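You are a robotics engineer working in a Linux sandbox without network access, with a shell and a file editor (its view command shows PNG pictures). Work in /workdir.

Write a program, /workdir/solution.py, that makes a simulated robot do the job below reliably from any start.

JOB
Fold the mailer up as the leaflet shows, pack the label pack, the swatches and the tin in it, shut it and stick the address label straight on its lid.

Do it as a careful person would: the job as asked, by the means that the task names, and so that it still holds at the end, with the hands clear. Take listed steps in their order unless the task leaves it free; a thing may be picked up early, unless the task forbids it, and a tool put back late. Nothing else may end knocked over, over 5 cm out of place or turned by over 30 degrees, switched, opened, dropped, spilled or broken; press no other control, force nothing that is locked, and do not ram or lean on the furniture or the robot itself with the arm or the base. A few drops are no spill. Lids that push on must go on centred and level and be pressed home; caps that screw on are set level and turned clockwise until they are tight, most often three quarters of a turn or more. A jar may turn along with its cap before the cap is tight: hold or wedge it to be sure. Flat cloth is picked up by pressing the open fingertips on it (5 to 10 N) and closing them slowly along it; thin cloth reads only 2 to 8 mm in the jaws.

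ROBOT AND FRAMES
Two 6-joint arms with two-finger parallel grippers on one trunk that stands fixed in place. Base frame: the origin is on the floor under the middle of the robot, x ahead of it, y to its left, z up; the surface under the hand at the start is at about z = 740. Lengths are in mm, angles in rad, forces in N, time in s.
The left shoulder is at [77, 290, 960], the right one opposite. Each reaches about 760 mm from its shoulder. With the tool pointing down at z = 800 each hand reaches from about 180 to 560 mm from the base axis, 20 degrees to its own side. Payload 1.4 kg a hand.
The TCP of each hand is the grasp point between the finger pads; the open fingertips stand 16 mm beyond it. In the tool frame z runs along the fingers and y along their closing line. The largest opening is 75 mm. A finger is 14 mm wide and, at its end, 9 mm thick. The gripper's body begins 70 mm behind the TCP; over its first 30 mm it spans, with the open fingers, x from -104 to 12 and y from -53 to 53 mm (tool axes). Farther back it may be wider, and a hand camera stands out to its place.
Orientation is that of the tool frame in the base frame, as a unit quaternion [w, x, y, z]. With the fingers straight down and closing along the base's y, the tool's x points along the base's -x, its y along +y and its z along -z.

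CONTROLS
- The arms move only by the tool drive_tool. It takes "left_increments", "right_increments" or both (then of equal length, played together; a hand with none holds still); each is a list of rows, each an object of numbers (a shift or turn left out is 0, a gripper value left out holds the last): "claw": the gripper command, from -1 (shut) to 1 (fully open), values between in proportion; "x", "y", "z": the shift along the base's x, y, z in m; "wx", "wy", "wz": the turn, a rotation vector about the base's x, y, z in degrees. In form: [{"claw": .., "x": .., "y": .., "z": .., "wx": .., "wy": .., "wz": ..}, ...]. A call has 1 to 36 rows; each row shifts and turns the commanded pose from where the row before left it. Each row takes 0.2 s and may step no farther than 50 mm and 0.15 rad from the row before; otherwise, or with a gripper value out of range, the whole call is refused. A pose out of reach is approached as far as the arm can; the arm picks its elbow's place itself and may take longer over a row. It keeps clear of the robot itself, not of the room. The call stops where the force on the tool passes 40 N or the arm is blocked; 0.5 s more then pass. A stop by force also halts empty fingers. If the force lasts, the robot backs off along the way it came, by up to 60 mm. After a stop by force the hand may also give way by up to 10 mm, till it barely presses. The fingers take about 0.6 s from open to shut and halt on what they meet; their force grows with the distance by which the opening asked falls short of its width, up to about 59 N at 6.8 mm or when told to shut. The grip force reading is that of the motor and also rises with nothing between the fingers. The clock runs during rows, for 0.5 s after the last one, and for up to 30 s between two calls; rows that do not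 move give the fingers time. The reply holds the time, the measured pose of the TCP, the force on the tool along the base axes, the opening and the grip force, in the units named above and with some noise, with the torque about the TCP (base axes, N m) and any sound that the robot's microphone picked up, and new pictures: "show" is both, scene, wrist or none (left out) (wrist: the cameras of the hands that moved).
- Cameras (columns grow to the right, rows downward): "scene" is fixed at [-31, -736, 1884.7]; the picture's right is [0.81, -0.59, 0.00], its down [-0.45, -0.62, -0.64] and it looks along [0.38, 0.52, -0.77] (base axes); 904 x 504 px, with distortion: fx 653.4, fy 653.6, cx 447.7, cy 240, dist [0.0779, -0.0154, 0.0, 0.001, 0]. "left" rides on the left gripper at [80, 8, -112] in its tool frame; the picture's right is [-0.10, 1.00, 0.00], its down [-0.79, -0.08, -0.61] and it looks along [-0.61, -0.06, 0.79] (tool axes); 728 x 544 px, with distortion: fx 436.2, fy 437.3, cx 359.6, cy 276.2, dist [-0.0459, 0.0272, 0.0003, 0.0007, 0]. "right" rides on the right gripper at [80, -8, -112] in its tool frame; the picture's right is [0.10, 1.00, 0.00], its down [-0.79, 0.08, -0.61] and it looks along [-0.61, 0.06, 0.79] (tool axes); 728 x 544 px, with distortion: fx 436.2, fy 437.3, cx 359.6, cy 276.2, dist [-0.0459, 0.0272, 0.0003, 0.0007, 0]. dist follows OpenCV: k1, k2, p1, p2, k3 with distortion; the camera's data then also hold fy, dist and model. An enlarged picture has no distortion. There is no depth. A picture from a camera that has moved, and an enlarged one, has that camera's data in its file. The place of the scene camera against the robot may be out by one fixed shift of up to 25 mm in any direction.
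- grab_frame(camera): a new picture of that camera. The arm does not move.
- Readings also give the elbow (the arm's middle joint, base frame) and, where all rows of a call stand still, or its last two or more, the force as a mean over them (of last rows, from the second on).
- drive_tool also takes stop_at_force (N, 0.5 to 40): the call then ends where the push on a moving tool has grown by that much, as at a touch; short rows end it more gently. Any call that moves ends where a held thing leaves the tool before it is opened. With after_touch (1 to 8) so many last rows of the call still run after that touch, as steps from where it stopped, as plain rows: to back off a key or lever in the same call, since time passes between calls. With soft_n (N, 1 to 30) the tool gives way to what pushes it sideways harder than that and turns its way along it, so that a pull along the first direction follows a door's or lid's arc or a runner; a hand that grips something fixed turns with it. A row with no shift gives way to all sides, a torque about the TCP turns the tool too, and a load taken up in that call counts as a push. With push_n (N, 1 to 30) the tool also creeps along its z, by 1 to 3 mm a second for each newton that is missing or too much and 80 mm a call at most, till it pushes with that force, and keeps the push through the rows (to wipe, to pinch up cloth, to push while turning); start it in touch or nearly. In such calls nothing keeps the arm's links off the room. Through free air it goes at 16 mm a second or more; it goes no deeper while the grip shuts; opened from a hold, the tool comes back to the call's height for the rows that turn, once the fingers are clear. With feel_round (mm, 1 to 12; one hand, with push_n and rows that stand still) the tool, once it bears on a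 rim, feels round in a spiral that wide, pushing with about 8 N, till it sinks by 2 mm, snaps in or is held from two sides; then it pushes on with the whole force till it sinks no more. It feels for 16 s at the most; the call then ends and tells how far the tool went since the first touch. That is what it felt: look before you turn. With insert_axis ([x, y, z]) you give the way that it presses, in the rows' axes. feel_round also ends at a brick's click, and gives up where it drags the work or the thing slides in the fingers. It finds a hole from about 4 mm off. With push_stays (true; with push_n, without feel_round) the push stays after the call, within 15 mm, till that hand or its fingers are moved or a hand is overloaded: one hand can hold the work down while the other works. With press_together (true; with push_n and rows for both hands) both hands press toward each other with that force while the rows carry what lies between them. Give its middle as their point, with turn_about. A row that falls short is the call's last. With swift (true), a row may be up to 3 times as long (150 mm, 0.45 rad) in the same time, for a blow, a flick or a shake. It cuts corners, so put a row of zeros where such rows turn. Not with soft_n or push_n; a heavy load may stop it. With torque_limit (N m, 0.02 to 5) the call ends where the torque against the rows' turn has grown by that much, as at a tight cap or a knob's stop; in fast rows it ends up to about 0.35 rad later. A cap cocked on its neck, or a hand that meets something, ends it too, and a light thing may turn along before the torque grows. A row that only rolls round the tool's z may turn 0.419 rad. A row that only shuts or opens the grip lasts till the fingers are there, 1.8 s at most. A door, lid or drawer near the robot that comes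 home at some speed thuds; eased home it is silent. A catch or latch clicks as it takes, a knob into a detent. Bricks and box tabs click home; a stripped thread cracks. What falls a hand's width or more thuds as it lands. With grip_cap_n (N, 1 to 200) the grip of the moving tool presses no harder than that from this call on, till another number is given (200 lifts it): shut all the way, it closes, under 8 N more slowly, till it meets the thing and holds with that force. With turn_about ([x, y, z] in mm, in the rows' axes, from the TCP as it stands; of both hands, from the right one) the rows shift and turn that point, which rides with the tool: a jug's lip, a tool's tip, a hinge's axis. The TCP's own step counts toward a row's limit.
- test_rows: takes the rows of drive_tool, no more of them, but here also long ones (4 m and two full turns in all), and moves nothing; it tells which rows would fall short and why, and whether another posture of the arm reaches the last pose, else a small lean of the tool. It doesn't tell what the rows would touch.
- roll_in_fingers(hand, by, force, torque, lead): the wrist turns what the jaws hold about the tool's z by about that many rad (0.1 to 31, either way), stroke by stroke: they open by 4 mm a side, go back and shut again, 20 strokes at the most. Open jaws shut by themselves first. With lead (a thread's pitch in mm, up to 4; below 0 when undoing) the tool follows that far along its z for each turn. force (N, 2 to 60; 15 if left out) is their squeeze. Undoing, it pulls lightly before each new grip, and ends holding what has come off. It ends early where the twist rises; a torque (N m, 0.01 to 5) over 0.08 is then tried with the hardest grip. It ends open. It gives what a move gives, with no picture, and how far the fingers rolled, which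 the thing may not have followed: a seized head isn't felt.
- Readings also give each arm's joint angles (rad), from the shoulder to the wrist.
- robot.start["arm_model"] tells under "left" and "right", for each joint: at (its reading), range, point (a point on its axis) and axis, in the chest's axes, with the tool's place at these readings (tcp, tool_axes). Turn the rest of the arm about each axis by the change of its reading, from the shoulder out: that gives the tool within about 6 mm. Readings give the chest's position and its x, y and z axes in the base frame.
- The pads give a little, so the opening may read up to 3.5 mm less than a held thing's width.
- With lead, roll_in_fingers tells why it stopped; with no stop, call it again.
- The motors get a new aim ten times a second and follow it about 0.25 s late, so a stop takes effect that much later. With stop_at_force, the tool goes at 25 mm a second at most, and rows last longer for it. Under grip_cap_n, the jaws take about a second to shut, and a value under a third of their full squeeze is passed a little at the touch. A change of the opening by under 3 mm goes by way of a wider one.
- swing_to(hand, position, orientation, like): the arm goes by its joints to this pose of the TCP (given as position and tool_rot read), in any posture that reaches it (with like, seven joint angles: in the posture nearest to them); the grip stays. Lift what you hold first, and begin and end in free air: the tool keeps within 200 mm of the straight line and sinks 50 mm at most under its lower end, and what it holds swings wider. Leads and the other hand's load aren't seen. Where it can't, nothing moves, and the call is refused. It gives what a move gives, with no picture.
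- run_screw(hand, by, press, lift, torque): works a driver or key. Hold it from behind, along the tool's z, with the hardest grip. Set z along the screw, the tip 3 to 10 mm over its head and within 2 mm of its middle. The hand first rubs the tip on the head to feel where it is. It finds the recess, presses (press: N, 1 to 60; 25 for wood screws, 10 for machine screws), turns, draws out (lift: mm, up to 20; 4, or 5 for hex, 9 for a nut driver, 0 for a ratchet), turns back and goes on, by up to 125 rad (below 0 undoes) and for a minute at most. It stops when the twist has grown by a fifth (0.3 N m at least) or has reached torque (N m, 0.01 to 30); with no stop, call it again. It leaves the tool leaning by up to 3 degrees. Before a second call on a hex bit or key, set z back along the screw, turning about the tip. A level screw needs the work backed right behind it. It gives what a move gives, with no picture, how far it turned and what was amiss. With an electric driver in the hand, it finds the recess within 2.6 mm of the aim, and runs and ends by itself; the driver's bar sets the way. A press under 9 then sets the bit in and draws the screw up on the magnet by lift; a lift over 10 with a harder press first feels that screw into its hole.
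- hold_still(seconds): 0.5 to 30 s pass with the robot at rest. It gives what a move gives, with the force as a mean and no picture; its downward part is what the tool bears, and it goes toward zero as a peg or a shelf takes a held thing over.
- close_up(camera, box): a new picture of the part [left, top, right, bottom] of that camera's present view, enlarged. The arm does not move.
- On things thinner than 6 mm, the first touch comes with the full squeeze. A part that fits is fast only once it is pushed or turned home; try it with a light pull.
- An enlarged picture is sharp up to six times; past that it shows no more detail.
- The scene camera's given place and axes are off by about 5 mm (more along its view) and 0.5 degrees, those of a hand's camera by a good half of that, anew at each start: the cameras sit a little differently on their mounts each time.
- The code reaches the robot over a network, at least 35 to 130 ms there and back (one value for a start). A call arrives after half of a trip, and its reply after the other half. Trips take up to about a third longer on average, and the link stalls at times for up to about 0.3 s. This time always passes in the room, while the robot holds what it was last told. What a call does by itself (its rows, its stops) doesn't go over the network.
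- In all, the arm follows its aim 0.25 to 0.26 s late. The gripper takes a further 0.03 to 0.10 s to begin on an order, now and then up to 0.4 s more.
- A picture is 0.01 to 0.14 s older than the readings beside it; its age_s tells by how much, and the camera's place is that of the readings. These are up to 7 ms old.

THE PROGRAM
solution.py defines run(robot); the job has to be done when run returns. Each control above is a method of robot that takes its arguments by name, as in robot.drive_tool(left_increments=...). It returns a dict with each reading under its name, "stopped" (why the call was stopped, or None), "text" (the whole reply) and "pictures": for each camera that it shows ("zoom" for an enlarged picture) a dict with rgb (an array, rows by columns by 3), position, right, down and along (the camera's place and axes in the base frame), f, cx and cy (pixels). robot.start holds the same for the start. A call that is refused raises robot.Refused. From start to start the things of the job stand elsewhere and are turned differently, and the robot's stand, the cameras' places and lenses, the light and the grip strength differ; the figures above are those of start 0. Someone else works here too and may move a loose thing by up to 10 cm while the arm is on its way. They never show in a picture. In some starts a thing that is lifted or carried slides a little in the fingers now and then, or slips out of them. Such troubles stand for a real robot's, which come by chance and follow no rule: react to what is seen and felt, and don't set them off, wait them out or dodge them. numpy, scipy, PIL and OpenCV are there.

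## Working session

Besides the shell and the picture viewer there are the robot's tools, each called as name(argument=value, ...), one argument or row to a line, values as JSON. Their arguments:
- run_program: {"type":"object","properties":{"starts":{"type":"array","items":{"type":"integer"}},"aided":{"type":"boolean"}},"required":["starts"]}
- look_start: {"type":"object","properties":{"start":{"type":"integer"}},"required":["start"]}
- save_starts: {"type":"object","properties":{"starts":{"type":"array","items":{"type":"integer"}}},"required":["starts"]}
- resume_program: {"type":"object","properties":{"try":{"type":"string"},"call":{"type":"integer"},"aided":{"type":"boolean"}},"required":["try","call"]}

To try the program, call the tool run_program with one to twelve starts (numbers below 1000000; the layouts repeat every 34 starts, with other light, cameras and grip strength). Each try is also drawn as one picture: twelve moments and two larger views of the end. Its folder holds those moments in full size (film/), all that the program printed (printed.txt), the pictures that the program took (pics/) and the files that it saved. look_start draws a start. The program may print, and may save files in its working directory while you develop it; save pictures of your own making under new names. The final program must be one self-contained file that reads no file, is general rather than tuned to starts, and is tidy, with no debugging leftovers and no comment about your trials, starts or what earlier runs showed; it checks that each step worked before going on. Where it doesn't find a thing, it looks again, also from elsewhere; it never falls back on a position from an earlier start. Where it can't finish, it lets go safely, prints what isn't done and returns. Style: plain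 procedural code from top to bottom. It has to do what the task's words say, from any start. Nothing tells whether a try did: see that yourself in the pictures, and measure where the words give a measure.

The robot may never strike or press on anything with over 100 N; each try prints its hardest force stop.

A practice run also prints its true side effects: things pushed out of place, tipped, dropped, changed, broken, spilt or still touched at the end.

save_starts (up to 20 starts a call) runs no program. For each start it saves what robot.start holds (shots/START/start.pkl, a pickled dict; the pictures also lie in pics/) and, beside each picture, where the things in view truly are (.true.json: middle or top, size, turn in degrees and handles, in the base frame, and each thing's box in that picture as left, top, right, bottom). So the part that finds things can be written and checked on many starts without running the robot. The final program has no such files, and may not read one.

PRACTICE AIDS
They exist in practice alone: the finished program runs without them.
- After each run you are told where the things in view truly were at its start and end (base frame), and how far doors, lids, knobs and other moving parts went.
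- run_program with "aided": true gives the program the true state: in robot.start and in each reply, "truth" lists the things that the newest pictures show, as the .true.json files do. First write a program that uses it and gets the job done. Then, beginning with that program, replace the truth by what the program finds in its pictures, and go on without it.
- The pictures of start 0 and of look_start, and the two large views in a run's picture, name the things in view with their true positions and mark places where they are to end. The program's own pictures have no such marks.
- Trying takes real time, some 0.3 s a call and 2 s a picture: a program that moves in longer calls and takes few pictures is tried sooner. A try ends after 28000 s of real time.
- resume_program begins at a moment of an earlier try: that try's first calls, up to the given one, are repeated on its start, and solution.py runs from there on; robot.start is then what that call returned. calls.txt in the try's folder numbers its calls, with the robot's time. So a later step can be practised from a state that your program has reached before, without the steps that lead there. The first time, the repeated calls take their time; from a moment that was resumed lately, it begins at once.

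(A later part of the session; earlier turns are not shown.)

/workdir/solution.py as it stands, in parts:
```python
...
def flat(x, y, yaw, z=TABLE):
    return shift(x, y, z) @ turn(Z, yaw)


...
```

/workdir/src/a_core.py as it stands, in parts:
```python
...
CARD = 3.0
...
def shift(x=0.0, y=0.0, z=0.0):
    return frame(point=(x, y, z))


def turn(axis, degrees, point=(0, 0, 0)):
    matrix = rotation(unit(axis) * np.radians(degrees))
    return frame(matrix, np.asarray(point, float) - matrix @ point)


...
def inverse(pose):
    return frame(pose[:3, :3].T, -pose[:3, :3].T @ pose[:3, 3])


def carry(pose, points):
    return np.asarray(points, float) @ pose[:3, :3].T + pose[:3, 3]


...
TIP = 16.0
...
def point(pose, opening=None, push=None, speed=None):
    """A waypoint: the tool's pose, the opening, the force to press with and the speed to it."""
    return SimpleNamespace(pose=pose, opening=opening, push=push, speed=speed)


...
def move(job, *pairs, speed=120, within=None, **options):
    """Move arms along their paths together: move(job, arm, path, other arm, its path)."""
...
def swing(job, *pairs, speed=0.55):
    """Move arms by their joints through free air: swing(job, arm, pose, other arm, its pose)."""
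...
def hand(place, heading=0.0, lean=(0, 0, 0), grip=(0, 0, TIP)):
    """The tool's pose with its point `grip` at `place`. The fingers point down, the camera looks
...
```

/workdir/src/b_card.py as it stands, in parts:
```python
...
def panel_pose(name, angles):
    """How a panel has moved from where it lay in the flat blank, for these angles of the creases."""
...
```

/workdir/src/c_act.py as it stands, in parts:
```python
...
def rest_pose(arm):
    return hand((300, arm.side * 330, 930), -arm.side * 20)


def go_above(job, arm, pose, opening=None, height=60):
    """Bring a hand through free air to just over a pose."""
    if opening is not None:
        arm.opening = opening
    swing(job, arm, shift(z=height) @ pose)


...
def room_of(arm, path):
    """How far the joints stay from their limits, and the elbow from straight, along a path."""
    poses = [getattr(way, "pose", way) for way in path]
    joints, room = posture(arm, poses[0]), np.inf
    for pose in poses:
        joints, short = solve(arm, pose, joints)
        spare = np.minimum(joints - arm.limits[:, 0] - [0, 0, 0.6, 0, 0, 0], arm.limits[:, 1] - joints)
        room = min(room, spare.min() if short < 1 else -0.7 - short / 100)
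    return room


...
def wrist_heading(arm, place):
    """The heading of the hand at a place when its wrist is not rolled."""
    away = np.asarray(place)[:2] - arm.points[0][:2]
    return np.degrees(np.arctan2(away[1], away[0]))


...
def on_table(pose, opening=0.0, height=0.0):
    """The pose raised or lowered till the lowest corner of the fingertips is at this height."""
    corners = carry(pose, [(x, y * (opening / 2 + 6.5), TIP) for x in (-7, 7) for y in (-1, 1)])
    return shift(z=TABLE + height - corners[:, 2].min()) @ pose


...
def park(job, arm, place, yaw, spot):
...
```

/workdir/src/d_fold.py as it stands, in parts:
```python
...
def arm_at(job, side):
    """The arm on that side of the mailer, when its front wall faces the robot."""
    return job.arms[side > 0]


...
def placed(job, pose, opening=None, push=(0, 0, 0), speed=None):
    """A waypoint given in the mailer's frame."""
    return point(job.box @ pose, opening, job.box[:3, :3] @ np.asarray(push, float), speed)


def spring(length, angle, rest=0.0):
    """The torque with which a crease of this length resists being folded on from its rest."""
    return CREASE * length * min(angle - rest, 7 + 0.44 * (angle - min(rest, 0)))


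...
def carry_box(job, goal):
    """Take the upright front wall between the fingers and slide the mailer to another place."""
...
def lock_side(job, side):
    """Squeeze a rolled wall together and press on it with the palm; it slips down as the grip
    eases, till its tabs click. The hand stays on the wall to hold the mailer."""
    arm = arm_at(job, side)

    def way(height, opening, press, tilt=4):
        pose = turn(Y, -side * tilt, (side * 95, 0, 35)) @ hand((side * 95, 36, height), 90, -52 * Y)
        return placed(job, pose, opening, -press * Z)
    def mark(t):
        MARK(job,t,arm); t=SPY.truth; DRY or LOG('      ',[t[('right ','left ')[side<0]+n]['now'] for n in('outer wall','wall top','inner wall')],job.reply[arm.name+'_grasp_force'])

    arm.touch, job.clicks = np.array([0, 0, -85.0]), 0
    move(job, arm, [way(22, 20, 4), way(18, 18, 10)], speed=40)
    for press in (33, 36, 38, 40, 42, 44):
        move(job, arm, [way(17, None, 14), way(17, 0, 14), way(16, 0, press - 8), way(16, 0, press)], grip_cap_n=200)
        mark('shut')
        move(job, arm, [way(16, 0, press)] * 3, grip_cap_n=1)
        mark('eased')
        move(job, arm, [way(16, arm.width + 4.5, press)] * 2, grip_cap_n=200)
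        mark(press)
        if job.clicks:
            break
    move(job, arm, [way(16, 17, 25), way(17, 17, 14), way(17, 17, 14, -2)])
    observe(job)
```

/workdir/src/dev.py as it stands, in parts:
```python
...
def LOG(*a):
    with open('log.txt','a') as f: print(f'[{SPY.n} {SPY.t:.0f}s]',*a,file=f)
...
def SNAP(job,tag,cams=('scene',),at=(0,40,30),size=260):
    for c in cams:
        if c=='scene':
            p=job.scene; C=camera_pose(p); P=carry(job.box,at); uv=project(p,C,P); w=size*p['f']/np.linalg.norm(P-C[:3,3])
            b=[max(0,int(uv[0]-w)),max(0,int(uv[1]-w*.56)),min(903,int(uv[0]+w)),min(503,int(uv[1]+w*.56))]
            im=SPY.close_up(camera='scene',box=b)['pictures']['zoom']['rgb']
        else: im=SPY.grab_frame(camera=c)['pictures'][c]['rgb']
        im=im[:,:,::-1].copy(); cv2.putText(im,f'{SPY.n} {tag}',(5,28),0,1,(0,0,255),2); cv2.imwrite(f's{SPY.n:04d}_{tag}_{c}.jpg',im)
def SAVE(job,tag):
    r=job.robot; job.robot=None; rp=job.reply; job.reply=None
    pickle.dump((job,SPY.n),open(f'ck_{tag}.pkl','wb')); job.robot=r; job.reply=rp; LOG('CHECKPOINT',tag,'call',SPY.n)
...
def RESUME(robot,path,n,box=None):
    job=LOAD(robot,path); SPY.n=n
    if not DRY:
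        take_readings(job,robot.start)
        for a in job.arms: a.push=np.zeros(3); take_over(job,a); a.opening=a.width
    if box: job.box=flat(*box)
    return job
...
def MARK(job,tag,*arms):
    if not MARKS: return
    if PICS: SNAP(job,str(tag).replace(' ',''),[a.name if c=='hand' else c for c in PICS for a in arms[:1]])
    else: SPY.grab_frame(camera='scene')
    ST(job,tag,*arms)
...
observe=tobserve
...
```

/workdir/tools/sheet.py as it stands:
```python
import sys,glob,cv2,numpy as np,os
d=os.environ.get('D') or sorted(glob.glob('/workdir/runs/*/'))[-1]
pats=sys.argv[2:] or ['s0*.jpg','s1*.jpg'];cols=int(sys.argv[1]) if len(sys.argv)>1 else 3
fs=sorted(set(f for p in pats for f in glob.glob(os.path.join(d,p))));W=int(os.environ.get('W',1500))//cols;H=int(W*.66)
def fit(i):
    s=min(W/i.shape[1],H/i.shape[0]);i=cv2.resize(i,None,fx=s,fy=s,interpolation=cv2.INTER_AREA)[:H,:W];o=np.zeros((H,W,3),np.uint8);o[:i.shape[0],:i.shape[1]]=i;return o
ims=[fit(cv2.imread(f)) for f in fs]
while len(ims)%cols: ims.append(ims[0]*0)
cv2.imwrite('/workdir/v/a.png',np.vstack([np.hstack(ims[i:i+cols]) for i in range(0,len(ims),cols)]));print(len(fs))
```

```bash
cd /workdir && python3 - <<'E'
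s=open('src/d_fold.py').read()
import re
i=s.index("    def mark(t):"); j=s.index("    arm.touch, job.clicks")
s=s[:i]+"\n"+s[j:]
s=s.replace("        mark('shut')\n","").replace("        mark('eased')\n","").replace("mark(press)","MARK(job,press,arm)")
open('src/d_fold.py','w').write(s)
E
cat src/b_vis.py src/x11.py src/x1.py
```

```text
# ---------------------------------------------------------------- pictures

def camera_pose(picture):
    axes = np.array([picture["right"], picture["down"], picture["along"]]).T
    return frame(Rotation.from_matrix(axes).as_matrix(), picture["position"])


def project(picture, camera, points):
    local = (points - camera[:3, 3]) @ camera[:3, :3]
    depth = np.maximum(local[..., 2], 1e-3)
    x, y = np.clip(local[..., 0] / depth, -3, 3), np.clip(local[..., 1] / depth, -3, 3)
    if "dist" in picture:
        k1, k2, p1, p2, k3 = picture["dist"]
        r = np.minimum(x * x + y * y, 1.5)
        gain = 1 + k1 * r + k2 * r ** 2 + k3 * r ** 3
        x, y = (x * gain + 2 * p1 * x * y + p2 * (r + 2 * x * x),
                y * gain + p1 * (r + 2 * y * y) + 2 * p2 * x * y)
    return np.stack([picture["f"] * x + picture["cx"],
                     picture.get("fy", picture["f"]) * y + picture["cy"]], -1)


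def sample(image, pixels, outside=np.nan):
    pixels = pixels.astype(np.float32)
    return cv2.remap(image, pixels[..., 0], pixels[..., 1], cv2.INTER_LINEAR,
                     borderMode=cv2.BORDER_CONSTANT, borderValue=(outside,) * 3)


def yellowness(rgb):
    rgb = rgb.astype(np.float32)
    return np.minimum(rgb[..., 0], rgb[..., 1] * 1.15) - rgb[..., 2]


def gripper_blocks(opening):
    """Convex blocks that hold the fingers and the plate that carries them, in the tool's frame."""
    finger = [(7, 16, 3), (-7, 16, 3), (7, -12, 8.5), (-32, -12, 8.5), (7, -35, 15), (-52, -35, 15)]
    root = [(7, -35, 15), (-52, -35, 15), (7, -64, 23), (-104, -55, 23), (-104, -64, 23)]
    blocks = [np.array([(x, side * (opening / 2 + t), z) for x, z, thick in part for t in (0, thick)])
              for side in (-1, 1) for part in (finger, root)]
    half = max(47, opening / 2 + 23)
    return blocks + [np.array([(x, y, z) for x in (-104, 10) for y in (-half, half) for z in (-58, -90)])]


def own_fingers(picture, lens, opening, margin=7):
    mask = np.zeros(picture["rgb"].shape[:2], np.uint8)
    for block in gripper_blocks(opening):
        outline = cv2.convexHull(np.round(project(picture, lens, block)).astype(np.int32))
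        cv2.fillConvexPoly(mask, outline, 1)
    return cv2.dilate(mask, np.ones((2 * margin + 1,) * 2, np.uint8)) > 0


def lens_of(arm, error=None):
    error = arm.error if error is None else error
    return frame(rotation(error[12:15]), error[15:18]) @ arm.lens


def hand_view(job, arm):
    picture = job.robot.grab_frame(camera=arm.name)["pictures"][arm.name]
    lens = lens_of(arm)
    return SimpleNamespace(picture=picture, camera=arm.pose @ lens, arm=arm,
                           joints=arm.joints.copy(), lag=arm.lag.copy(),
                           hidden=own_fingers(picture, lens, arm.width))


# ---------------------------------------------------------------- the blank

# Half of the outline. The mailer's x runs along its long side, its y toward the lid.
HALF_OUTLINE = [
    (0, -110.8), (5, -112.2), (9, -116.2), (11, -121.6), (95, -121.6), (95, -119.8), (124.6, -117.5),
    (149.3, -103.7), (149.3, -66), (145.4, -62.2), (95.5, -62.2), (95.5, -59), (98.3, -59), (103, -60.2),
    (161.3, -60.2), (161.3, -56), (168, -55.8), (228.2, -53), (228.2, -42), (231, -40), (231, -22),
    (228.2, -20), (228.2, 20), (231, 22), (231, 40), (228.2, 42), (228.2, 53), (168, 55.8), (161.3, 56),
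    (161.3, 60.2), (103, 60.2), (98.3, 59), (95.5, 59), (95.5, 62.2), (145.4, 62.2), (149.3, 66),
    (149.3, 103.7), (124.6, 117.5), (95, 119.8), (95, 121.8), (87.3, 121.8), (87.3, 124.6), (95, 125.6),
    (104, 129.6), (114, 136.7), (122, 146.2), (132, 159.3), (140.4, 172.6), (140.4, 210.6), (87.3, 229.4),
    (87.3, 236.2), (82.2, 236.2), (82.2, 271.3), (80.5, 278.3), (75.5, 286.3), (68, 290.8), (60, 292.6)]
OUTLINE = np.array(HALF_OUTLINE + [(-x, y) for x, y in HALF_OUTLINE[:0:-1]], float)
SLOTS = [np.array([(x - 2.3, y - 12.3), (x - 2.3, y + 12.3), (x + 2.3, y + 12.3), (x + 2.3, y - 12.3)])
         for x in (-91.3, 91.3) for y in (-30.9, 30.9)]


def edge_points(polygons, height, step=4):
    points, directions = [], []
    for polygon in polygons:
        for a, b in zip(polygon, np.roll(polygon, -1, 0)):
            length = np.linalg.norm(b - a)
            if length > 7:
                for t in np.linspace(2.5 / length, 1 - 2.5 / length, max(1, int(length / step))):
                    points.append([*(a + (b - a) * t), height])
                    directions.append([*((b - a) / length), 0])
    return np.array(points), np.array(directions)


BLANK_EDGE = edge_points([OUTLINE] + SLOTS, CARD)


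def find_edges(view, score, camera, points, directions, reach, least=25):
    """For model points on an edge, the nearby place in the picture where the score drops across it."""
    pixels = project(view.picture, camera, points)
    along = project(view.picture, camera, points + directions * 0.5) - pixels
    along /= np.linalg.norm(along, axis=1)[:, None] + 1e-9
    normals = np.c_[-along[:, 1], along[:, 0]]
    offsets = np.arange(-reach - 1, reach + 1.01, 0.5)
    values = sample(score, pixels[:, None] + normals[:, None] * offsets[None, :, None])
    drops, offsets = np.nan_to_num(values[:, :-4] - values[:, 4:]), offsets[2:-2]
    best = np.argmax(np.minimum(drops, 1.8 * least) * (1 - 0.5 * np.abs(offsets) / reach) + drops * 0.05, 1)
    weights = (np.abs(offsets - offsets[best][:, None]) <= 2.1) * np.maximum(drops, 0) ** 2
    found = pixels + normals * ((weights * offsets).sum(1) / (weights.sum(1) + 1e-9))[:, None]
    visible = np.isfinite(values[:, values.shape[1] // 2])
    return found, normals, visible & (drops[np.arange(len(best)), best] > least), visible


def card_score(view):
    score = cv2.GaussianBlur(yellowness(view.picture["rgb"]), (0, 0), 0.7)
    score[view.hidden] = np.nan
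    return score


def see_blank(view, blank, reaches=(40, 30, 20, 12, 8, 5, 3, 3)):
    """Fit the flat blank's outline in one picture. Gives the camera's pose in the blank's frame,
    the weight of that fit, and the share of the outline in view that was found."""
    points, directions = BLANK_EDGE
    score, camera = card_score(view), inverse(blank) @ view.camera
    sizes = np.array([0.1] * 3 + [1e-4] * 3)

    def nudged(change):
        return camera @ frame(rotation(change[3:]), change[:3])

    for reach in reaches:
        found, normals, good, visible = find_edges(view, score, camera, points, directions, reach)
        if good.sum() < 40:
            return camera, np.zeros((6, 6)), 0.0
        for _ in range(3):
            pixels = project(view.picture, camera, points[good])
            miss = ((found[good] - pixels) * normals[good]).sum(1)
            slope = np.stack([((project(view.picture, nudged(change), points[good]) - pixels)
                               * normals[good]).sum(1) for change in np.diag(sizes)], 1) / sizes
            trust = 1 / (1 + (5 * miss / reach) ** 2)
            weight = slope.T @ (slope * trust[:, None])
            damping = np.diag([1e-2] * 3 + [1e3] * 3) * reach
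            camera = nudged(np.linalg.solve(weight + damping, slope.T @ (trust * miss)))
    return camera, weight, (np.abs(miss) < 1).sum() / visible.sum()


def note_blank(job, view):
    """Keep a hand's view of the blank for the calibration."""
    camera, weight, share = see_blank(view, job.box)
    if share < 0.5:
        return False
    spread = np.linalg.inv(weight + 1e-6 * np.eye(6)) + np.diag([0.5] * 3 + [0.002] * 3) ** 2
    job.sightings.append(SimpleNamespace(arm=view.arm, joints=view.joints, lag=view.lag, camera=camera,
                                         root=np.linalg.cholesky(np.linalg.inv(spread)).T,
                                         placing=len(job.placings) - 1))
    return True


def calibrate(job):
    """Fit both arms' errors and the blank's places to all sightings so far."""
    def misses(values):
        errors = dict(zip(HANDS, values[:36].reshape(2, 18) * ERROR_SPREAD))
        places = values[36:].reshape(-1, 3)
        result = [values[:36], (places - np.array(job.placings)).ravel() / 50]
        for seen in job.sightings:
            error = errors[seen.arm.name]
            model = true_pose(seen.arm, seen.joints, seen.lag, error) @ lens_of(seen.arm, error)
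            gap = inverse(flat(*places[seen.placing]) @ seen.camera) @ model
            result.append(seen.root @ np.r_[gap[:3, 3], rotation_vector(gap[:3, :3])])
        return np.concatenate(result)

    guess = np.r_[np.ravel([arm.error / ERROR_SPREAD for arm in job.arms]), np.ravel(job.placings)]
    fit = least_squares(misses, guess, max_nfev=5, x_scale=1.0)
    job.placings = list(fit.x[36:].reshape(-1, 3))
    job.box = flat(*job.placings[-1])
    for arm, error in zip(job.arms, fit.x[:36].reshape(2, 18)):
        arm.error = error * ERROR_SPREAD
        arm.pose = true_pose(arm, arm.joints, arm.lag)
        arm.goal = true_pose(arm, arm.aim, arm.lag)
    return np.sqrt(np.mean(fit.fun[36 + 3 * len(job.placings):] ** 2))


CX=400
def early(robot):
    global MARKS
    MARKS=False
    job=RESUME(robot,'/workdir/runs/010_start7/ck_cal.pkl',37); L,R=job.arms
    observe(job)
    bring_blank(job,flat(CX,-40,0))
    swing(job,L,rest_pose(L))
    if DRY: job.angles['front']=0
    raise_front(job)
    swing(job,L,rest_pose(L))
    carry_box(job,flat(390,-25,-97))
    for side in(1,-1):
        swing(job,L,rest_pose(L),R,rest_pose(R))
        for i in range(3):
            pinch_up(job,arm_at(job,side),np.array([side*228.2,0,0]),side*X,90,span=66,angle=40); observe(job)
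            if job.angles['top',side]+job.angles['inner',side]>17: break
    for side in(1,-1):
        if DRY: job.angles['back ear',side]=0
        prefold_back_ear(job,side)
    for side in(1,-1):
        swing(job,L,rest_pose(L),R,rest_pose(R))
        prefold_front_ear(job,side)
    swing(job,L,rest_pose(L),R,rest_pose(R))
    SAVE(job,'c')
    MARKS=True
    return job
PICS=("scene",)
def run(robot):
    job=RESUME(robot,'/workdir/runs/048_start7/ck_c.pkl',245); L,R=job.arms
    if not DRY: observe(job)
    raise_back(job)
    if job.angles['back']<80 and not DRY: return
    SAVE(job,'c2')
    roll_side(job,1)
    let_go(job,L)
    observe(job)
    roll_side(job,-1)
    SAVE(job,'d')
    let_go(job,L,30)
    let_go(job,R,30)
    observe(job)
def run(robot):
    job=NEW(robot); L,R=job.arms
    m=[t for t in robot.start['truth'] if t['name']=='mailer'][0]
    job.placings=[np.array([*m['centre'][:2],m['yaw']])]; job.box=flat(*job.placings[0])
    for a in job.arms: take_over(job,a)
    swing(job,R,hand((300,-420,930),0))
    for a in job.arms:
        s=a.side
        for p,hd,ln in [((330,130,860),-20,(0,0,0)),((400,130,800),-80,(0,25,0)),((330,10,810),10,(-25,0,0)),((430,60,830),-100,(-15,10,0)),((330,0,800),-40,(5,-10,0)),((300,200,840),30,(-15,20,0))]:
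            swing(job,a,hand((p[0],s*p[1],p[2]),s*hd,(ln[0],s*ln[1],0)))
            ST(job,'pose',a); LOG(note_blank(job,hand_view(job,a)),(a.joints-a.aim)*1000)
        swing(job,a,hand((300,s*330,900),-s*20))
    t=time.time();LOG('cal',calibrate(job),job.placings,time.time()-t)
    for a in job.arms: LOG(a.error/ERROR_SPREAD)
    SAVE(job,'cal')
    for a,u in((L,-60),(R,60)):
        H=lambda z:job.box@hand((u,0,z),90-a.side*45,(-a.side*10,-10,0))
        move(job,a,point(H(40),0),speed=200); ST(job,'',a)
        move(job,a,H(10),within=0.7); ST(job,'trim',a)
        for z in(6,4,2,0,-3,-6,-12,-20,-30):
            move(job,a,H(z)); ST(job,z,a); LOG('      ',(a.command-a.joints)*1000)
        move(job,a,[H(60),hand((300,a.side*330,900),-a.side*20)],speed=200)
```

View /workdir/v/a.png

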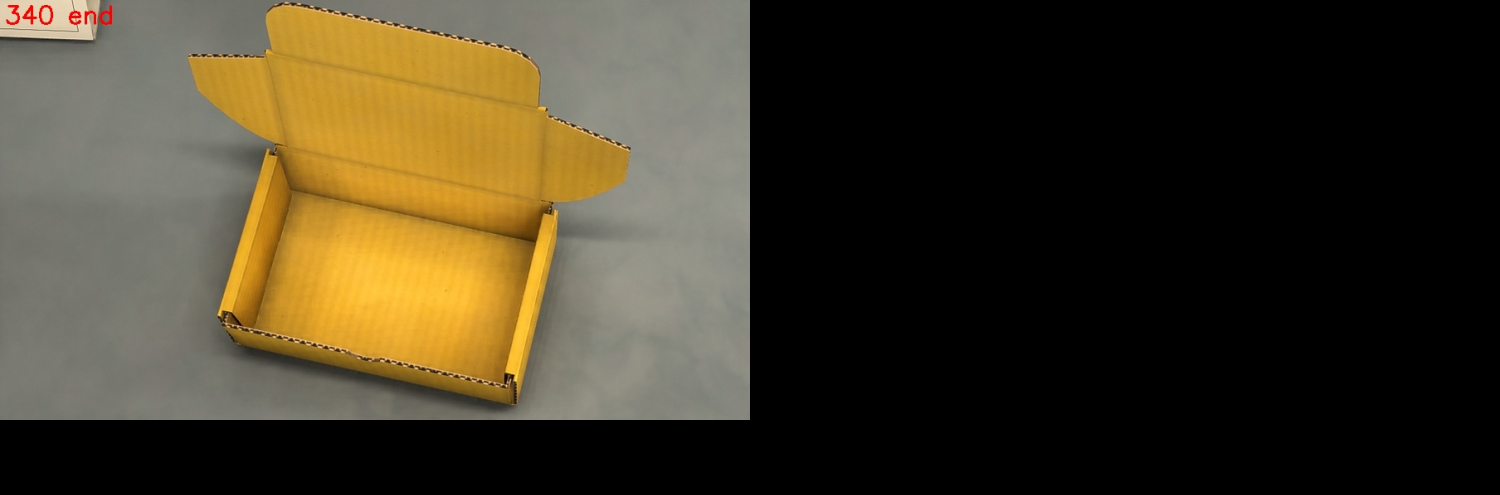

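```bash
cd /workdir && cat > src/e_lid.py <<'E'
# ---------------------------------------------------------------- packing and shutting

def pick(job, arm, place, yaw, lean):
    """Grip a thing across its short side, with the hand leaning back along it."""
    def grasp(heading):
        return on_table(hand((*place, 0), heading, carry(turn(Z, heading), -lean * X)), 0, 2.5)

    heading = wrist_heading(arm, place)
    poses = [grasp(heading)] if yaw is None else [grasp(yaw), grasp(yaw + 180)]
    pose = max(poses, key=lambda pose: room_of(arm, [pose]))
    go_above(job, arm, pose, 75, 60)
    move(job, arm, shift(z=22) @ pose, within=2, grip_cap_n=30)
    move(job, arm, [point(pose, speed=40), point(pose, 0), point(pose)])
    move(job, arm, shift(z=25) @ pose)
    return arm.width


def lay_in(job, arm, down, final, heading, lean):
    """Lower what the hand holds into the mailer and push it along the floor to its place."""
    def pose(across, height):
        return on_table(job.box @ hand((across, -3, 0), heading, -lean * Y), 0, CARD + height)

    width = arm.width
    swing(job, arm, shift(z=60) @ arm.goal)
    swing(job, arm, pose(down, 85))
    move(job, arm, pose(down, 72), within=2.5)
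    move(job, arm, [pose(down, 25), point(pose(down, 5), speed=50), point(pose(final, 5), speed=40)])
    MARK(job,'in',arm)
    move(job, arm, [point(pose(final, 3.5)), point(pose(final, 3.5), width + 8), point(pose(final, 3.5)),
                    point(pose(final, 30), speed=60), pose(final, 90)])
    swing(job, arm, rest_pose(arm))


def on_panel(name, angles, pose):
    """A pose given on a panel as it lay in the flat blank, for these angles of the creases."""
    return panel_pose(name, angles) @ pose


def crease_wings(job):
    """Both hands take a wing each and bend it forward, so that the two turns cancel."""
    def grip(side, angle):
        upright = panel_pose("lid", {"back": 90})
        pose = inverse(upright) @ hand(carry(upright, (side * 118, 190, CARD / 2)), 90 + side * 90, side * 50 * X)
        return job.box @ panel_pose(("wing", side), {**job.angles, ("wing", side): angle}) @ pose

    def both(make_path):
        return [item for side in (-1, 1) for item in (arm_at(job, side), make_path(side))]

    for arm in job.arms:
        arm.opening = 36
    swing(job, *both(lambda side: grip(side, 0) @ shift(z=-55)))
    move(job, *both(lambda side: point(grip(side, 0), speed=70)), within=2.5, grip_cap_n=200)
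    move(job, *both(lambda side: point(grip(side, 0), 0)))
    MARK(job,'gripped',*job.arms)
    move(job, *both(lambda side: [grip(side, angle) for angle in (20, 40, 60, 80)]))
    MARK(job,'bent',*job.arms)
    move(job, *both(lambda side: [grip(side, 62), grip(side, 45), point(grip(side, 45), 36), point(grip(side, 45)),
                                  grip(side, 45) @ shift(z=-50)]))


def lower_wings(job):
    """Fingertips hold both wings in while they draw the lid down, till the side walls hold the wings."""
    def way(side, wing, lid, back_off=0.0):
        angles = {"back": 87, "lid": lid, ("wing", side): wing}
        panel = panel_pose(("wing", side), angles)
        normal = panel[:3, 2]
        pose = hand((0, 0, 0), 90 + side * 90, side * 52 * X)
        corners = carry(pose, [(x, y, TIP) for x in (-7, 7) for y in (-4, 4)])
        depth = (corners @ normal).max()
        place = carry(panel, (side * 120, 200, 0)) - normal * (depth + back_off)
        push = spring(105, wing, job.angles["wing", side]) / 33 if not back_off else 0
        return placed(job, shift(*place) @ pose, 0, normal * push)

    def both(make_path):
        return [item for side in (-1, 1) for item in (arm_at(job, side), make_path(side))]

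    lid = job.angles["back"] + job.angles["lid"] - 87
    for arm in job.arms:
        arm.opening = 0
    swing(job, *both(lambda side: way(side, job.angles["wing", side], lid, 14).pose @ shift(z=-50)))
    move(job, *both(lambda side: way(side, job.angles["wing", side], lid, 14)), within=3)
    move(job, *both(lambda side: [way(side, wing, lid + (wing - 50) / 6) for wing in (50, 65, 80, 95, 104)]), speed=60)
    MARK(job,'in',*job.arms)
    for angle in (20, 35, 50, 62):
        move(job, *both(lambda side: way(side, 104, angle)), speed=60)
        MARK(job,angle,*job.arms)
    move(job, *both(lambda side: [way(side, 90, 62, 10), way(side, 90, 62, 10).pose @ shift(z=-50)]), speed=60)
E
cat > src/x12.py <<'E'
def run(robot):
    global PICS
    job=RESUME(robot,'/workdir/runs/065_start7/ck_e.pkl',340); L,R=job.arms
    if not DRY: observe(job)
    for arm,place,yaw,lean,down,final,hd in((L,(265,479),40,26,-40,-42,90),(L,(363,398),-22,26,22,0,90),(R,(265,-370),None,0,52,52,180)):
        LOG(pick(job,arm,place,yaw,lean))
        lay_in(job,arm,down,final,hd,lean)
    if not DRY: observe(job)
    SNAP(job,'packed')
    SAVE(job,'f')
    PICS=('scene',)
    crease_wings(job)
    if not DRY: observe(job)
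    else: job.angles['wing',1]=job.angles['wing',-1]=40
    lower_wings(job)
    MARK(job,'free')
E
./mk x12.py && python3 tools/dry.py 7 2>&1 | grep -E '!!|EXC|time|rror' | head -14
```

```text
[342 3s] !! pick hands 530  table 51 PLATE PLATE
[343 4s] !! pick hands 533  table 29 PLATE PLATE PLATE
[344 5s] !! pick hands 532  table 87 PLATE
[374 56s] EXC Trouble('the left hand cannot reach [546. 124.
time 56
```

```bash
cd /workdir && cat tools/dry.py; python3 tools/dry.py 7 2>&1 | tail -3; grep EXC /tmp/*/log.txt log.txt 2>/dev/null | tail -1 | cut -c1-600
```

```text
"""Kinematic dry run of solution.py: reach, joint limits, table and hand-hand clearance."""
import sys,pickle,json,os,copy,numpy as np
from scipy.spatial import cKDTree
s=int(sys.argv[1]) if len(sys.argv)>1 else 7
G={'__name__':'sol'};exec(compile(open('/workdir/solution.py').read(),'solution.py','exec'),G);globals().update({k:v for k,v in G.items() if not k.startswith('__')})
st=pickle.load(open(f'/workdir/shots/{s}/start.pkl','rb'))
st['truth']=json.load(open(f'/workdir/shots/{s}/pics/000_scene.true.json'))['things']
def cloud(a,q,w):
    T,ax,pt=chain(a,q);P=[]
    for b in gripper_blocks(w):
        for i in range(len(b)):
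            for j in range(i): P.append(np.linspace(b[i],b[j],7))
    P=[np.c_[carry(T,np.vstack(P)),np.zeros(sum(map(len,P)))]]
    def cap(p,q,r): P.append(np.c_[np.linspace(p,q,10),np.full(10,r)])
    cap(carry(T,[-44,0,-110]),carry(T,[-44,0,-175]),30);cap(carry(T,[0,0,-120]),carry(T,[80,0,-120]),8);cap(carry(T,[82,0,-120]),carry(T,[83,0,-120]),20)
    wc=carry(T,[-44,0,-167]);o=unit(np.cross(ax[3],unit(pt[3]-wc)));o*=np.sign(o@(pt[4]-wc))
    cap(wc,wc+o*62,35);cap(wc,pt[3],38);cap(pt[3],pt[2]+Z*40,40);cap(pt[2],pt[1],42)
    return np.vstack(P)
class Mock:
    class Refused(Exception): pass
    def __init__(m):
        m.start=st;m.a={h:make_arm(st,h) for h in HANDS};m.q={h:m.a[h].zero.copy() for h in HANDS};m.c={h:m.a[h].zero.copy() for h in HANDS};m.T={h:m.a[h].tool.copy() for h in HANDS};m.w={h:75. for h in HANDS};m.t=0;m.n=0;m.hist=[]
    def rep(m,**k):
        r={'stopped':None,'text':'','time':m.t,'pictures':{}}
        for h in HANDS:
            T=chain(m.a[h],m.q[h])[0];x,y,z,w=Rotation.from_matrix(T[:3,:3]).as_quat()
            r.update({h+'_position':list(T[:3,3]),h+'_tool_rot':[w,x,y,z],h+'_joint angles':list(np.insert(m.q[h],2,0)),h+'_width':m.w[h],h+'_wrist_force':[0,0,0],h+'_grasp_force':0})
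        r.update(k);return r
    def sync(m):
        job=G.get('DRYJOB')
        if job:
            for a in job.arms: m.q[a.name]=a.joints.copy();m.c[a.name]=a.command.copy();m.T[a.name]=chain(a,a.command)[0];m.w[a.name]=a.opening
            G['DRYJOB']=None
    def swing_to(m,hand,position,orientation): m.sync();m.T[hand]=chain(m.a[hand],m.q[hand])[0];return m.rep()
    def drive_tool(m,**k):
        import traceback;fn='/'.join(f.name for f in traceback.extract_stack() if f.name not in('<module>','run','move','send','g','drive_tool','swing'));m.sync();n=len(k.get('left_increments') or k.get('right_increments'));dm=999;zm=999;lim=''
        for i in range(n):
            for h in HANDS:
                if h+'_increments' in k:
                    r=k[h+'_increments'][i];T=m.T[h];m.T[h]=T=frame(rotation(np.radians([r['wx'],r['wy'],r['wz']]))@T[:3,:3],T[:3,3]+1000*np.array([r['x'],r['y'],r['z']]));m.w[h]=(r['claw']+1)*37.5
                    m.c[h],e=solve(m.a[h],T,m.c[h]);m.q[h]=np.clip(m.q[h],m.c[h]-FRICTION[1],m.c[h]+FRICTION[0])
                    mg=np.minimum(m.c[h]-m.a[h].limits[:,0],m.a[h].limits[:,1]-m.c[h]);mg[2]=min(m.c[h][2]-0.35,3.05-m.c[h][2])
                    if mg.min()<0.08: lim=f' LIMIT {h} j{mg.argmin()+1} {mg.min():.2f}'
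            m.t+=.2
            if i%2==0 or i==n-1:
                A,B=[cloud(m.a[h],m.q[h],m.w[h]) for h in HANDS]
                A2,B2=A[::3],B[::3];D=(np.linalg.norm(A2[:,None,:3]-B2[None,:,:3],axis=2)-A2[:,None,3]-B2[None,:,3]);d=D.min()
                if d<dm: dm=d;ij=np.unravel_index(D.argmin(),D.shape);wh=' '.join(str(np.round(carry(inverse(chain(m.a[h],m.q[h])[0]),C[k,:3])).astype(int)) for h,C,k in zip(HANDS,(A2,B2),ij))
                for h,C in zip(HANDS,(A,B)):
                    body=np.linalg.norm(C[:,:3]-chain(m.a[h],m.q[h])[0][:3,3],axis=1)>50
                    zm=min(zm,(C[body,2]-C[body,3]).min()-740)
                    pl=((C[:,0]-C[:,3]<140)&(C[:,2]-C[:,3]<905)&(C[:,2]+C[:,3]>850))[:-10]
                    if pl.any(): lim+=' PLATE'
        m.t+=.6
        if dm<24 or (zm<8 and 'pinch_up' not in fn) or lim: G['LOG'](f'!! {fn} hands {dm:.0f} {wh if dm<24 else str()} table {zm:.0f}{lim[:30]}')
        return m.rep()
    def hold_still(m,**k): return m.rep()
    def grab_frame(m,camera): return {'text':'','pictures':{camera:dict(st['pictures'][camera],rgb=st['pictures'][camera]['rgb']*0)}}
    def close_up(m,camera,box): return {'text':'','pictures':{'zoom':dict(st['pictures'][camera],rgb=st['pictures'][camera]['rgb']*0)}}
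os.makedirs('/tmp/dry',exist_ok=True);os.chdir('/tmp/dry');os.system('rm -f /tmp/dry/*')
_L=G['LOAD']
def L2(robot,path):
    job=_L(robot,path);G['DRYJOB']=job;robot.a={a.name:a for a in job.arms};robot.sync();return job
G['LOAD']=L2;G['DRY']=True;G['STIFFNESS']=STIFFNESS*1e6
m=Mock()
try: G['run'](m)
finally:
    os.system("grep '!!' log.txt | cut -c1-150 | tail -30; tail -1 log.txt | cut -c1-60");print('time',round(m.t))
  File "solution.py", line 225, in joint_commands
    raise Trouble(f"the {arm.name} hand cannot reach {np.round(pose[:3, 3])}")
sol.Trouble: the left hand cannot reach [546. 124. 918.]
/tmp/dry/log.txt:[374 56s] EXC Trouble('the left hand cannot reach [546. 124. 918.]') [('run', 'crease_wings(job)'), ('crease_wings', 'swing(job, *both(lambda side: grip(side, 0) @ shif'), ('swing', 'move(job, *(item for pair in zip(arms, paths) for ')]
```

```bash
cd /workdir && cat > /tmp/t.py <<'E'
import pickle,sys
exec(open('/workdir/solution.py').read())
job,n=pickle.load(open('/workdir/runs/065_start7/ck_e.pkl','rb')); L,R=job.arms
print({k:v for k,v in job.angles.items() if k in('back','lid','front')})
job.angles.update(back=84,lid=-1)
upright = panel_pose("lid", {"back": 90})
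for cx in (340,360,385):
  for yaw in(-90,-100):
    job.box=flat(cx,-20,yaw)
    for lean in (35,50,65,80):
        o=[]
        for side in(-1,1):
            pose = inverse(upright) @ hand(carry(upright, (side * 118, 190, CARD / 2)), 90 + side * 90, side * lean * X)
            g=lambda a: job.box @ panel_pose(("wing", side), {**job.angles, ("wing", side): a}) @ pose
            o+= [round(room_of(arm_at(job,side),[p]),2) for p in (g(0)@shift(z=-40),g(0),g(40),g(80))]
        print(cx,yaw,lean,[float(x) for x in o])
E
python3 /tmp/t.py
```

```text
{'front': 84.0, 'back': 84.3, 'lid': -10.8}
340 -90 35 [0.46, 0.62, 1.07, 1.03, 0.39, 0.56, 1.03, 1.01]
340 -90 50 [0.58, 0.67, 0.78, 0.82, 0.45, 0.65, 0.74, 0.72]
340 -90 65 [0.4, 0.41, 0.5, 0.56, 0.36, 0.4, 0.47, 0.45]
340 -90 80 [0.14, 0.15, 0.29, 0.35, -0.96, 0.14, 0.26, 0.23]
340 -100 35 [0.24, 0.4, 0.97, 1.05, 0.57, 0.74, 0.89, 0.97]
340 -100 50 [0.28, 0.47, 0.94, 0.85, 0.66, 0.68, 0.6, 0.71]
340 -100 65 [0.22, 0.4, 0.67, 0.57, 0.4, 0.42, 0.32, 0.47]
340 -100 80 [-0.9, 0.15, 0.46, 0.35, 0.14, 0.16, 0.1, 0.26]
360 -90 35 [0.41, 0.56, 1.05, 1.02, 0.35, 0.51, 1.03, 1.06]
360 -90 50 [0.53, 0.67, 0.86, 0.88, 0.4, 0.6, 0.82, 0.78]
360 -90 65 [0.4, 0.41, 0.58, 0.61, 0.37, 0.4, 0.55, 0.51]
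360 -90 80 [0.14, 0.15, 0.37, 0.4, -0.91, 0.14, 0.34, 0.29]
360 -100 35 [0.16, 0.33, 0.94, 1.03, 0.54, 0.71, 0.97, 1.03]
360 -100 50 [0.2, 0.4, 1.01, 0.92, 0.66, 0.68, 0.67, 0.76]
360 -100 65 [0.14, 0.4, 0.75, 0.63, 0.4, 0.42, 0.39, 0.51]
360 -100 80 [-1.09, 0.16, 0.54, 0.41, 0.14, 0.16, 0.18, 0.31]
385 -90 35 [0.33, 0.49, 1.01, 1.0, 0.28, 0.44, 0.99, 1.04]
385 -90 50 [0.47, 0.65, 0.96, 0.96, 0.34, 0.53, 0.92, 0.86]
385 -90 65 [0.4, 0.4, 0.68, 0.69, 0.31, 0.4, 0.65, 0.58]
385 -90 80 [0.14, 0.15, 0.47, 0.47, -0.8, 0.14, 0.44, 0.37]
385 -100 35 [0.03, 0.22, 0.88, 1.0, 0.5, 0.65, 1.07, 1.02]
385 -100 50 [0.09, 0.29, 1.0, 1.01, 0.64, 0.67, 0.76, 0.84]
385 -100 65 [0.02, 0.29, 0.84, 0.71, 0.4, 0.42, 0.49, 0.58]
385 -100 80 [-1.6, 0.03, 0.65, 0.49, 0.14, 0.16, 0.27, 0.37]
```

```bash
cd /workdir && sed -i 's/grip(side, 0) @ shift(z=-55)/grip(side, 0) @ shift(z=-42)/' src/e_lid.py && cat > src/x12.py <<'E'
def run(robot):
    global PICS
    job=RESUME(robot,'/workdir/runs/065_start7/ck_e.pkl',340); L,R=job.arms
    if not DRY: observe(job)
    for arm,place,yaw,lean,down,final,hd in((L,(265,479),40,26,-40,-42,90),(L,(363,398),-22,26,22,0,90),(R,(265,-370),None,0,52,52,180)):
        LOG(pick(job,arm,place,yaw,lean))
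        lay_in(job,arm,down,final,hd,lean)
    if not DRY: observe(job)
    SNAP(job,'packed')
    carry_box(job,flat(370,-10,-90)); swing(job,L,rest_pose(L))
    job.angles['lid']=-1
    if DRY: job.angles['wing',1]=job.angles['wing',-1]=0
    SAVE(job,'f')
    PICS=('scene',)
    crease_wings(job)
    if not DRY: observe(job)
    else: job.angles['wing',1]=job.angles['wing',-1]=40
    job.angles['lid']=0
    lower_wings(job)
    MARK(job,'free')
E
./mk x12.py && python3 tools/dry.py 7 2>&1 | grep -E '!!|EXC|time|rror' | head -14
```

```text
[342 3s] !! pick hands 530  table 51 PLATE PLATE
[343 4s] !! pick hands 533  table 29 PLATE PLATE PLATE
[344 5s] !! pick hands 532  table 87 PLATE
time 92
```

resume_program(
  try="runs/065_start7",
  call=340,
  aided=true,
)

```text
start 7: the program ran to its end; ended at 589 s after 8 calls; force stops 0; side effects: none; picture: runs/066_start7/film.png
truly, at the start (base frame, mm): mailer middle [362.0, -96.0, 741.0], turned -94.0 degrees; label pack middle [389.0, 230.0, 748.0], turned -74.0 degrees; mailer inside top [366.0, -96.0, 743.0], turned -94.0 degrees; address label middle [540.0, -438.0, 815.0], turned -63.0 degrees; mailer left front ear middle [282.0, 31.0, 741.0], turned to -0.0 degrees (shut 90.0, open 0.0); mailer right outer wall middle [353.0, -226.0, 741.0], turned to -0.0 degrees (shut 90.0, open 0.0); mailer right wall top middle [351.0, -260.0, 741.0], turned to 0.0 degrees (shut 90.0, open 0.0); mailer right front ear middle [265.0, -210.0, 741.0], turned to -0.0 degrees (shut 90.0, open 0.0); mailer left outer wall middle [372.0, 34.0, 741.0], turned to -0.0 degrees (shut 90.0, open 0.0); mailer right back ear middle [443.0, -223.0, 741.0], turned to 0.0 degrees (shut 90.0, open 0.0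); mailer left wall top middle [374.0, 69.0, 741.0], turned to 0.0 degrees (shut 90.0, open 0.0); mailer right inner wall middle [348.0, -295.0, 741.0], turned to 0.0 degrees (shut 90.0, open 0.0); mailer left inner wall middle [377.0, 103.0, 741.0], turned to 0.0 degrees (shut 90.0, open 0.0); mailer front wall middle [272.0, -89.0, 741.0], turned to 0.0 degrees (shut 90.0, open 0.0); mailer back wall middle [453.0, -102.0, 741.0], turned to -0.0 degrees (shut 90.0, open 0.0); mailer left back ear middle [460.0, 19.0, 741.0], turned to 0.0 degrees (shut 90.0, open 0.0)
truly, at the end (base frame, mm): mailer middle [385.0, -34.0, 741.0], turned -100.0 degrees; label pack middle [265.0, 475.0, 748.0], turned 40.0 degrees; mailer inside top [389.0, -35.0, 743.0], turned -100.0 degrees; swatches middle [363.0, 394.0, 748.0], turned -22.0 degrees; tin middle [265.0, -374.0, 748.0], turned 79.0 degrees; address label middle [540.0, -438.0, 815.0], turned -63.0 degrees; mailer right lid wing middle [436.0, -156.0, 862.0], turned to 0.0 degrees (shut 90.0, open 0.0); mailer right wall top middle [368.0, -128.0, 805.0], turned to 88.4 degrees (shut 90.0, open 0.0); mailer right outer wall middle [367.0, -131.0, 773.0], turned to 89.5 degrees (shut 90.0, open 0.0); mailer right front ear middle [333.0, -122.0, 774.0], turned to 89.5 degrees (shut 90.0, open 0.0); mailer right inner wall middle [369.0, -124.0, 774.0], turned to 90.9 degrees (shut 90.0, open 0.0); mailer right back ear middle [403.0, -134.0, 774.0], turned to 89.5 degrees (shut 90.0, open 0.0); mailer tuck flap middle [465.0, -49.0, 946.0], turned to 0.3 degrees (shut 90.0, open 0.0); label feeder middle [567.0, -424.0, 777.0], turned -63.0 degrees; mailer lid middle [455.0, -47.0, 861.0], turned to -0.9 degrees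 (shut 90.0, open 0.0); mailer front wall middle [324.0, -23.0, 773.0], turned to 84.5 degrees (shut 90.0, open 0.0)
truly, parts that move: mailer left front ear turns from 90 (shut) to 0 (open) degrees: -0 at the start, -0 to 90.1 on the way, 89.5 at the end; mailer right outer wall turns from 90 (shut) to 0 (open) degrees: -0 at the start, -0 to 89.6 on the way, 89.5 at the end; mailer right wall top turns from 90 (shut) to 0 (open) degrees: 0 at the start, 0 to 88.9 on the way, 88.4 at the end; mailer right front ear turns from 90 (shut) to 0 (open) degrees: -0 at the start, -0 to 89.5 on the way, 89.5 at the end; mailer left outer wall turns from 90 (shut) to 0 (open) degrees: -0 at the start, -0 to 90.5 on the way, 89.5 at the end; mailer right back ear turns from 90 (shut) to 0 (open) degrees: 0 at the start, 0 to 89.5 on the way, 89.5 at the end; mailer left wall top turns from 90 (shut) to 0 (open) degrees: 0 at the start, 0 to 86.6 on the way, 85.6 at the end; mailer right inner wall turns from 90 (shut) to 0 (open) degrees: 0 at the start, 0 to 90.9 on the way, 90.9 at the end
```

```bash
cd /workdir && sed -i 's/| cut -c1/| sed -E "s\/[lr][OPI]=(8[4-9]|9[0-5]) \/\/g" | cut -c1/' l2; ./l2 40 260; python3 tools/sheet.py 3
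```

```text
[343 583s] ==> box=[385, -34, 741],-100,t0
[345 587s]    ~ left hand out of reach, approached as far as the arm can: row 1 (row 1: the arm would meet the robot's body; short by 13.0 mm and 0.017 rad)
[347 589s] EXC Stopped('the arm was stopped: it could not go on') [('run', 'LOG(pick(job,arm,place,yaw,lean))'), ('pick', 'move(job, arm, shift(z=22) @ pose, within=2, grip_'), ('move', 'send(job, arms, [joint_commands(arm, own) for arm,')]
[348 589s] F=84 L=-1 box=[385, -34, 741],-100,t0Traceback (most recent call last):
  File "/workdir/tools/sheet.py", line 9, in <module>
    cv2.imwrite('/workdir/v/a.png',np.vstack([np.hstack(ims[i:i+cols]) for i in range(0,len(ims),cols)]));print(len(fs))
                                   ~~~~~~~~~^^^^^^^^^^^^^^^^^^^^^^^^^^^^^^^^^^^^^^^^^^^^^^^^^^^^^^^^^^^^
    return _nx.concatenate(arrs, 0, dtype=dtype, casting=casting)
           ~~~~~~~~~~~~~~~^^^^^^^^^^^^^^^^^^^^^^^^^^^^^^^^^^^^^^^
ValueError: need at least one array to concatenate
```

```bash
cd /workdir && python3 - <<'E'
s=open('src/c_act.py').read()
s=s.replace('''        room = min(room, spare.min() if short < 1 else -0.7 - short / 100)
''','''        trunk = carry(pose, [(82, 0, -120), (-44, 0, -167)])[:, 0].min() - 165
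        room = min(room, trunk / 150, spare.min() if short < 1 else -0.7 - short / 100)
''').replace("and the elbow from straight, along a path.","the elbow from straight and the hand from the trunk.")
open('src/c_act.py','w').write(s)
s=open('src/x12.py').read()
s=s.replace("    for arm,place","    park(job,L,(265,479),40,(350,290))\n    for arm,place").replace("(L,(265,479),40,26","(L,(350,290),wrist_heading(L,(350,290)),26")
open('src/x12.py','w').write(s)
E
./mk x12.py && python3 tools/dry.py 7 2>&1 | grep -E '!!|EXC|time|rror' | head -14
```

```text
time 100
```

resume_program(
  try="runs/065_start7",
  call=340,
  aided=true,
)

```text
start 7: the program ran to its end; ended at 724 s after 99 calls; force stops 0; side effects: none; picture: runs/067_start7/film.png
truly, at the start (base frame, mm): mailer middle [362.0, -96.0, 741.0], turned -94.0 degrees; label pack middle [389.0, 230.0, 748.0], turned -74.0 degrees; mailer inside top [366.0, -96.0, 743.0], turned -94.0 degrees; address label middle [540.0, -438.0, 815.0], turned -63.0 degrees; mailer left front ear middle [282.0, 31.0, 741.0], turned to -0.0 degrees (shut 90.0, open 0.0); mailer right outer wall middle [353.0, -226.0, 741.0], turned to -0.0 degrees (shut 90.0, open 0.0); mailer right wall top middle [351.0, -260.0, 741.0], turned to 0.0 degrees (shut 90.0, open 0.0); mailer right front ear middle [265.0, -210.0, 741.0], turned to -0.0 degrees (shut 90.0, open 0.0); mailer left outer wall middle [372.0, 34.0, 741.0], turned to -0.0 degrees (shut 90.0, open 0.0); mailer right back ear middle [443.0, -223.0, 741.0], turned to 0.0 degrees (shut 90.0, open 0.0); mailer left wall top middle [374.0, 69.0, 741.0], turned to 0.0 degrees (shut 90.0, open 0.0); mailer right inner wall middle [348.0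, -295.0, 741.0], turned to 0.0 degrees (shut 90.0, open 0.0); mailer left inner wall middle [377.0, 103.0, 741.0], turned to 0.0 degrees (shut 90.0, open 0.0); mailer front wall middle [272.0, -89.0, 741.0], turned to 0.0 degrees (shut 90.0, open 0.0); mailer back wall middle [453.0, -102.0, 741.0], turned to -0.0 degrees (shut 90.0, open 0.0); mailer left back ear middle [460.0, 19.0, 741.0], turned to 0.0 degrees (shut 90.0, open 0.0)
truly, at the end (base frame, mm): mailer middle [355.0, -17.0, 741.0], turned -88.0 degrees; label pack middle [370.0, 50.0, 751.0], turned 2.0 degrees; mailer inside top [359.0, -17.0, 743.0], turned -88.0 degrees; swatches middle [375.0, -1.0, 751.0], turned 2.0 degrees; tin middle [389.0, -141.0, 748.0], turned 144.0 degrees; address label middle [540.0, -438.0, 815.0], turned -63.0 degrees; mailer right wall top middle [359.0, -112.0, 805.0], turned to 88.3 degrees (shut 90.0, open 0.0); mailer left lid wing middle [401.0, 82.0, 864.0], turned to 64.4 degrees (shut 90.0, open 0.0); mailer left wall top middle [352.0, 78.0, 805.0], turned to 85.1 degrees (shut 90.0, open 0.0); mailer right lid wing middle [409.0, -113.0, 864.0], turned to 62.3 degrees (shut 90.0, open 0.0); mailer right outer wall middle [359.0, -115.0, 773.0], turned to 89.5 degrees (shut 90.0, open 0.0); mailer left outer wall middle [352.0, 82.0, 773.0], turned to 89.6 degrees (shut 90.0, open 0.0); mailer right inner wall middle [359.0, -108.0, 774.0], turned to 91.1 degrees (shut 90.0, open 0.0); mailer right front ear middle [326.0, -113.0, 772.0], turned to 89.5 degrees (shut 90.0, open 0.0); mailer left inner wall middle [352.0, 74.0, 774.0], turned to 94.2 degrees (shut 90.0, open 0.0); mailer left front ear middle [319.0, 77.0, 772.0], turned to 89.5 degrees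 (shut 90.0, open 0.0)
truly, parts that move: mailer left front ear turns from 90 (shut) to 0 (open) degrees: -0 at the start, -0 to 89.5 on the way, 89.5 at the end; mailer right outer wall turns from 90 (shut) to 0 (open) degrees: -0 at the start, -0 to 89.5 on the way, 89.5 at the end; mailer right wall top turns from 90 (shut) to 0 (open) degrees: 0 at the start, 0 to 88.4 on the way, 88.3 at the end; mailer right front ear turns from 90 (shut) to 0 (open) degrees: -0 at the start, -0 to 89.5 on the way, 89.5 at the end; mailer left outer wall turns from 90 (shut) to 0 (open) degrees: -0 at the start, -0 to 89.6 on the way, 89.6 at the end; mailer right back ear turns from 90 (shut) to 0 (open) degrees: 0 at the start, 0 to 89.5 on the way, 89.5 at the end; mailer left wall top turns from 90 (shut) to 0 (open) degrees: 0 at the start, 0 to 85.6 on the way, 85.1 at the end; mailer right inner wall turns from 90 (shut) to 0 (open) degrees: 0 at the start, 0 to 91.1 on the way, 91.1 at the end
```

```bash
cd /workdir && ./l2 40 260; python3 tools/sheet.py 3
```

```text
[343 583s] ==> box=[385, -34, 741],-100,t0
[358 607s] 43.8
[366 616s] in  l:tip[-43.   -3.5  11.2] err[-1.  -0.5  0.1] F[1.1 0.8 0.2] w44 F=84 B=84 L=-1 box=[386, -34, 741],-101,t0
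[376 632s] 40.8
[385 643s] in  l:tip[ 1.5 -5.7  7.4] err[ 1.5 -2.7 -3.7] F[ 3.9  2.2 -1.5] w41 F=84 B=84 box=[386, -35, 741],-106,t0
[394 658s] 46.1
[400 668s] in  r:tip[54.6  2.8  3.4] err[ 2.6  5.8 -4.6] F[-0.6  0.9  4.4] w46 F=84 rW=-12 box=[302, 155, 790],-116,t57
[403 674s] ==> F=84 B=84 box=[302, 136, 741],-96,t0
[413 689s] ==> F=89 B=84 box=[373, -15, 741],-90,t0
[414 692s] CHECKPOINT f call 414
[422 701s] gripped  l:tip[-116.9   76.1  132.6] err[1.1 2.6 0.9] F[ 2.   1.5 -0.2] w1 r:tip[116.3  74.9 132.5] err[-1.7  1.5  0.8] F[-0.8  3.6  1.7] w2 box=[378, -15, 742],-91,t0
[424 706s] bent  l:tip[-91.1  40.2 134.7] err[ 1.5 -3.2 -0.6] F[-1.6 -2.6  1.1] w1 r:tip[ 92.5  44.3 135.1] err[-0.1  0.9 -0.1] F[ 1.2 -1.6 -0.2] w2 lW=78 rW=81 box=[371, -17, 743],-90,t1
[426 710s] ==> lW=39 rW=40 box=[372, -15, 741],-90,t0
[430 716s] in  l:tip[-83.3  29.1 145.8] err[2.6 4.5 5.4] F[-3.2  2.6 -1.3] w0 r:tip[ 81.7  29.8 145.8] err[-4.2  5.1  5.4] F[ 3.9  4.3 -0.9] w0 lW=112 rW=107 box=[361, -14, 743],-89,t1
[432 718s] 20  l:tip[-80.7  17.7 142.5] err[ 5.5 10.1 13.3] F[-3.   3.3  0.2] w0 r:tip[ 78.8  19.1 142.6] err[-7.4 11.6 13.3] F[2.9 3.3 0.7] w0 L=4 lW=117 rW=116 box=[351, -14, 741],-89,t0
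[434 719s] 35  l:tip[-73.1   3.6 131.3] err[13.3 11.  18.5] F[-1.   3.   1.2] w0 r:tip[ 74.1   3.4 130.4] err[-12.3  10.8  17.6] F[1.7 2.7 1.5] w0 L=4 lW=120 rW=117 box=[351, -14, 741],-89,t0
[436 720s] 50  l:tip[-73.7 -10.4 106.8] err[12.8  7.1 13.7] F[-1.1  0.5  1.4] w0 r:tip[ 72.1 -13.5 104.1] err[-14.4   4.1  11. ] F[ 1.7 -0.5  2.9] w0 lW=104 rW=84 box=[355, -17, 742],-88,t0
[438 721s] 62  l:tip[-73.2 -13.3  89.7] err[13.3  8.6 13.9] F[-1.2  0.2  1. ] w0 r:tip[ 70.8 -15.6  89.5] err[-15.7   6.2  13.6] F[2.  0.9 1.6] w0 lW=108 rW=95 box=[355, -17, 741],-88,t0
[439 724s] free  
8
```

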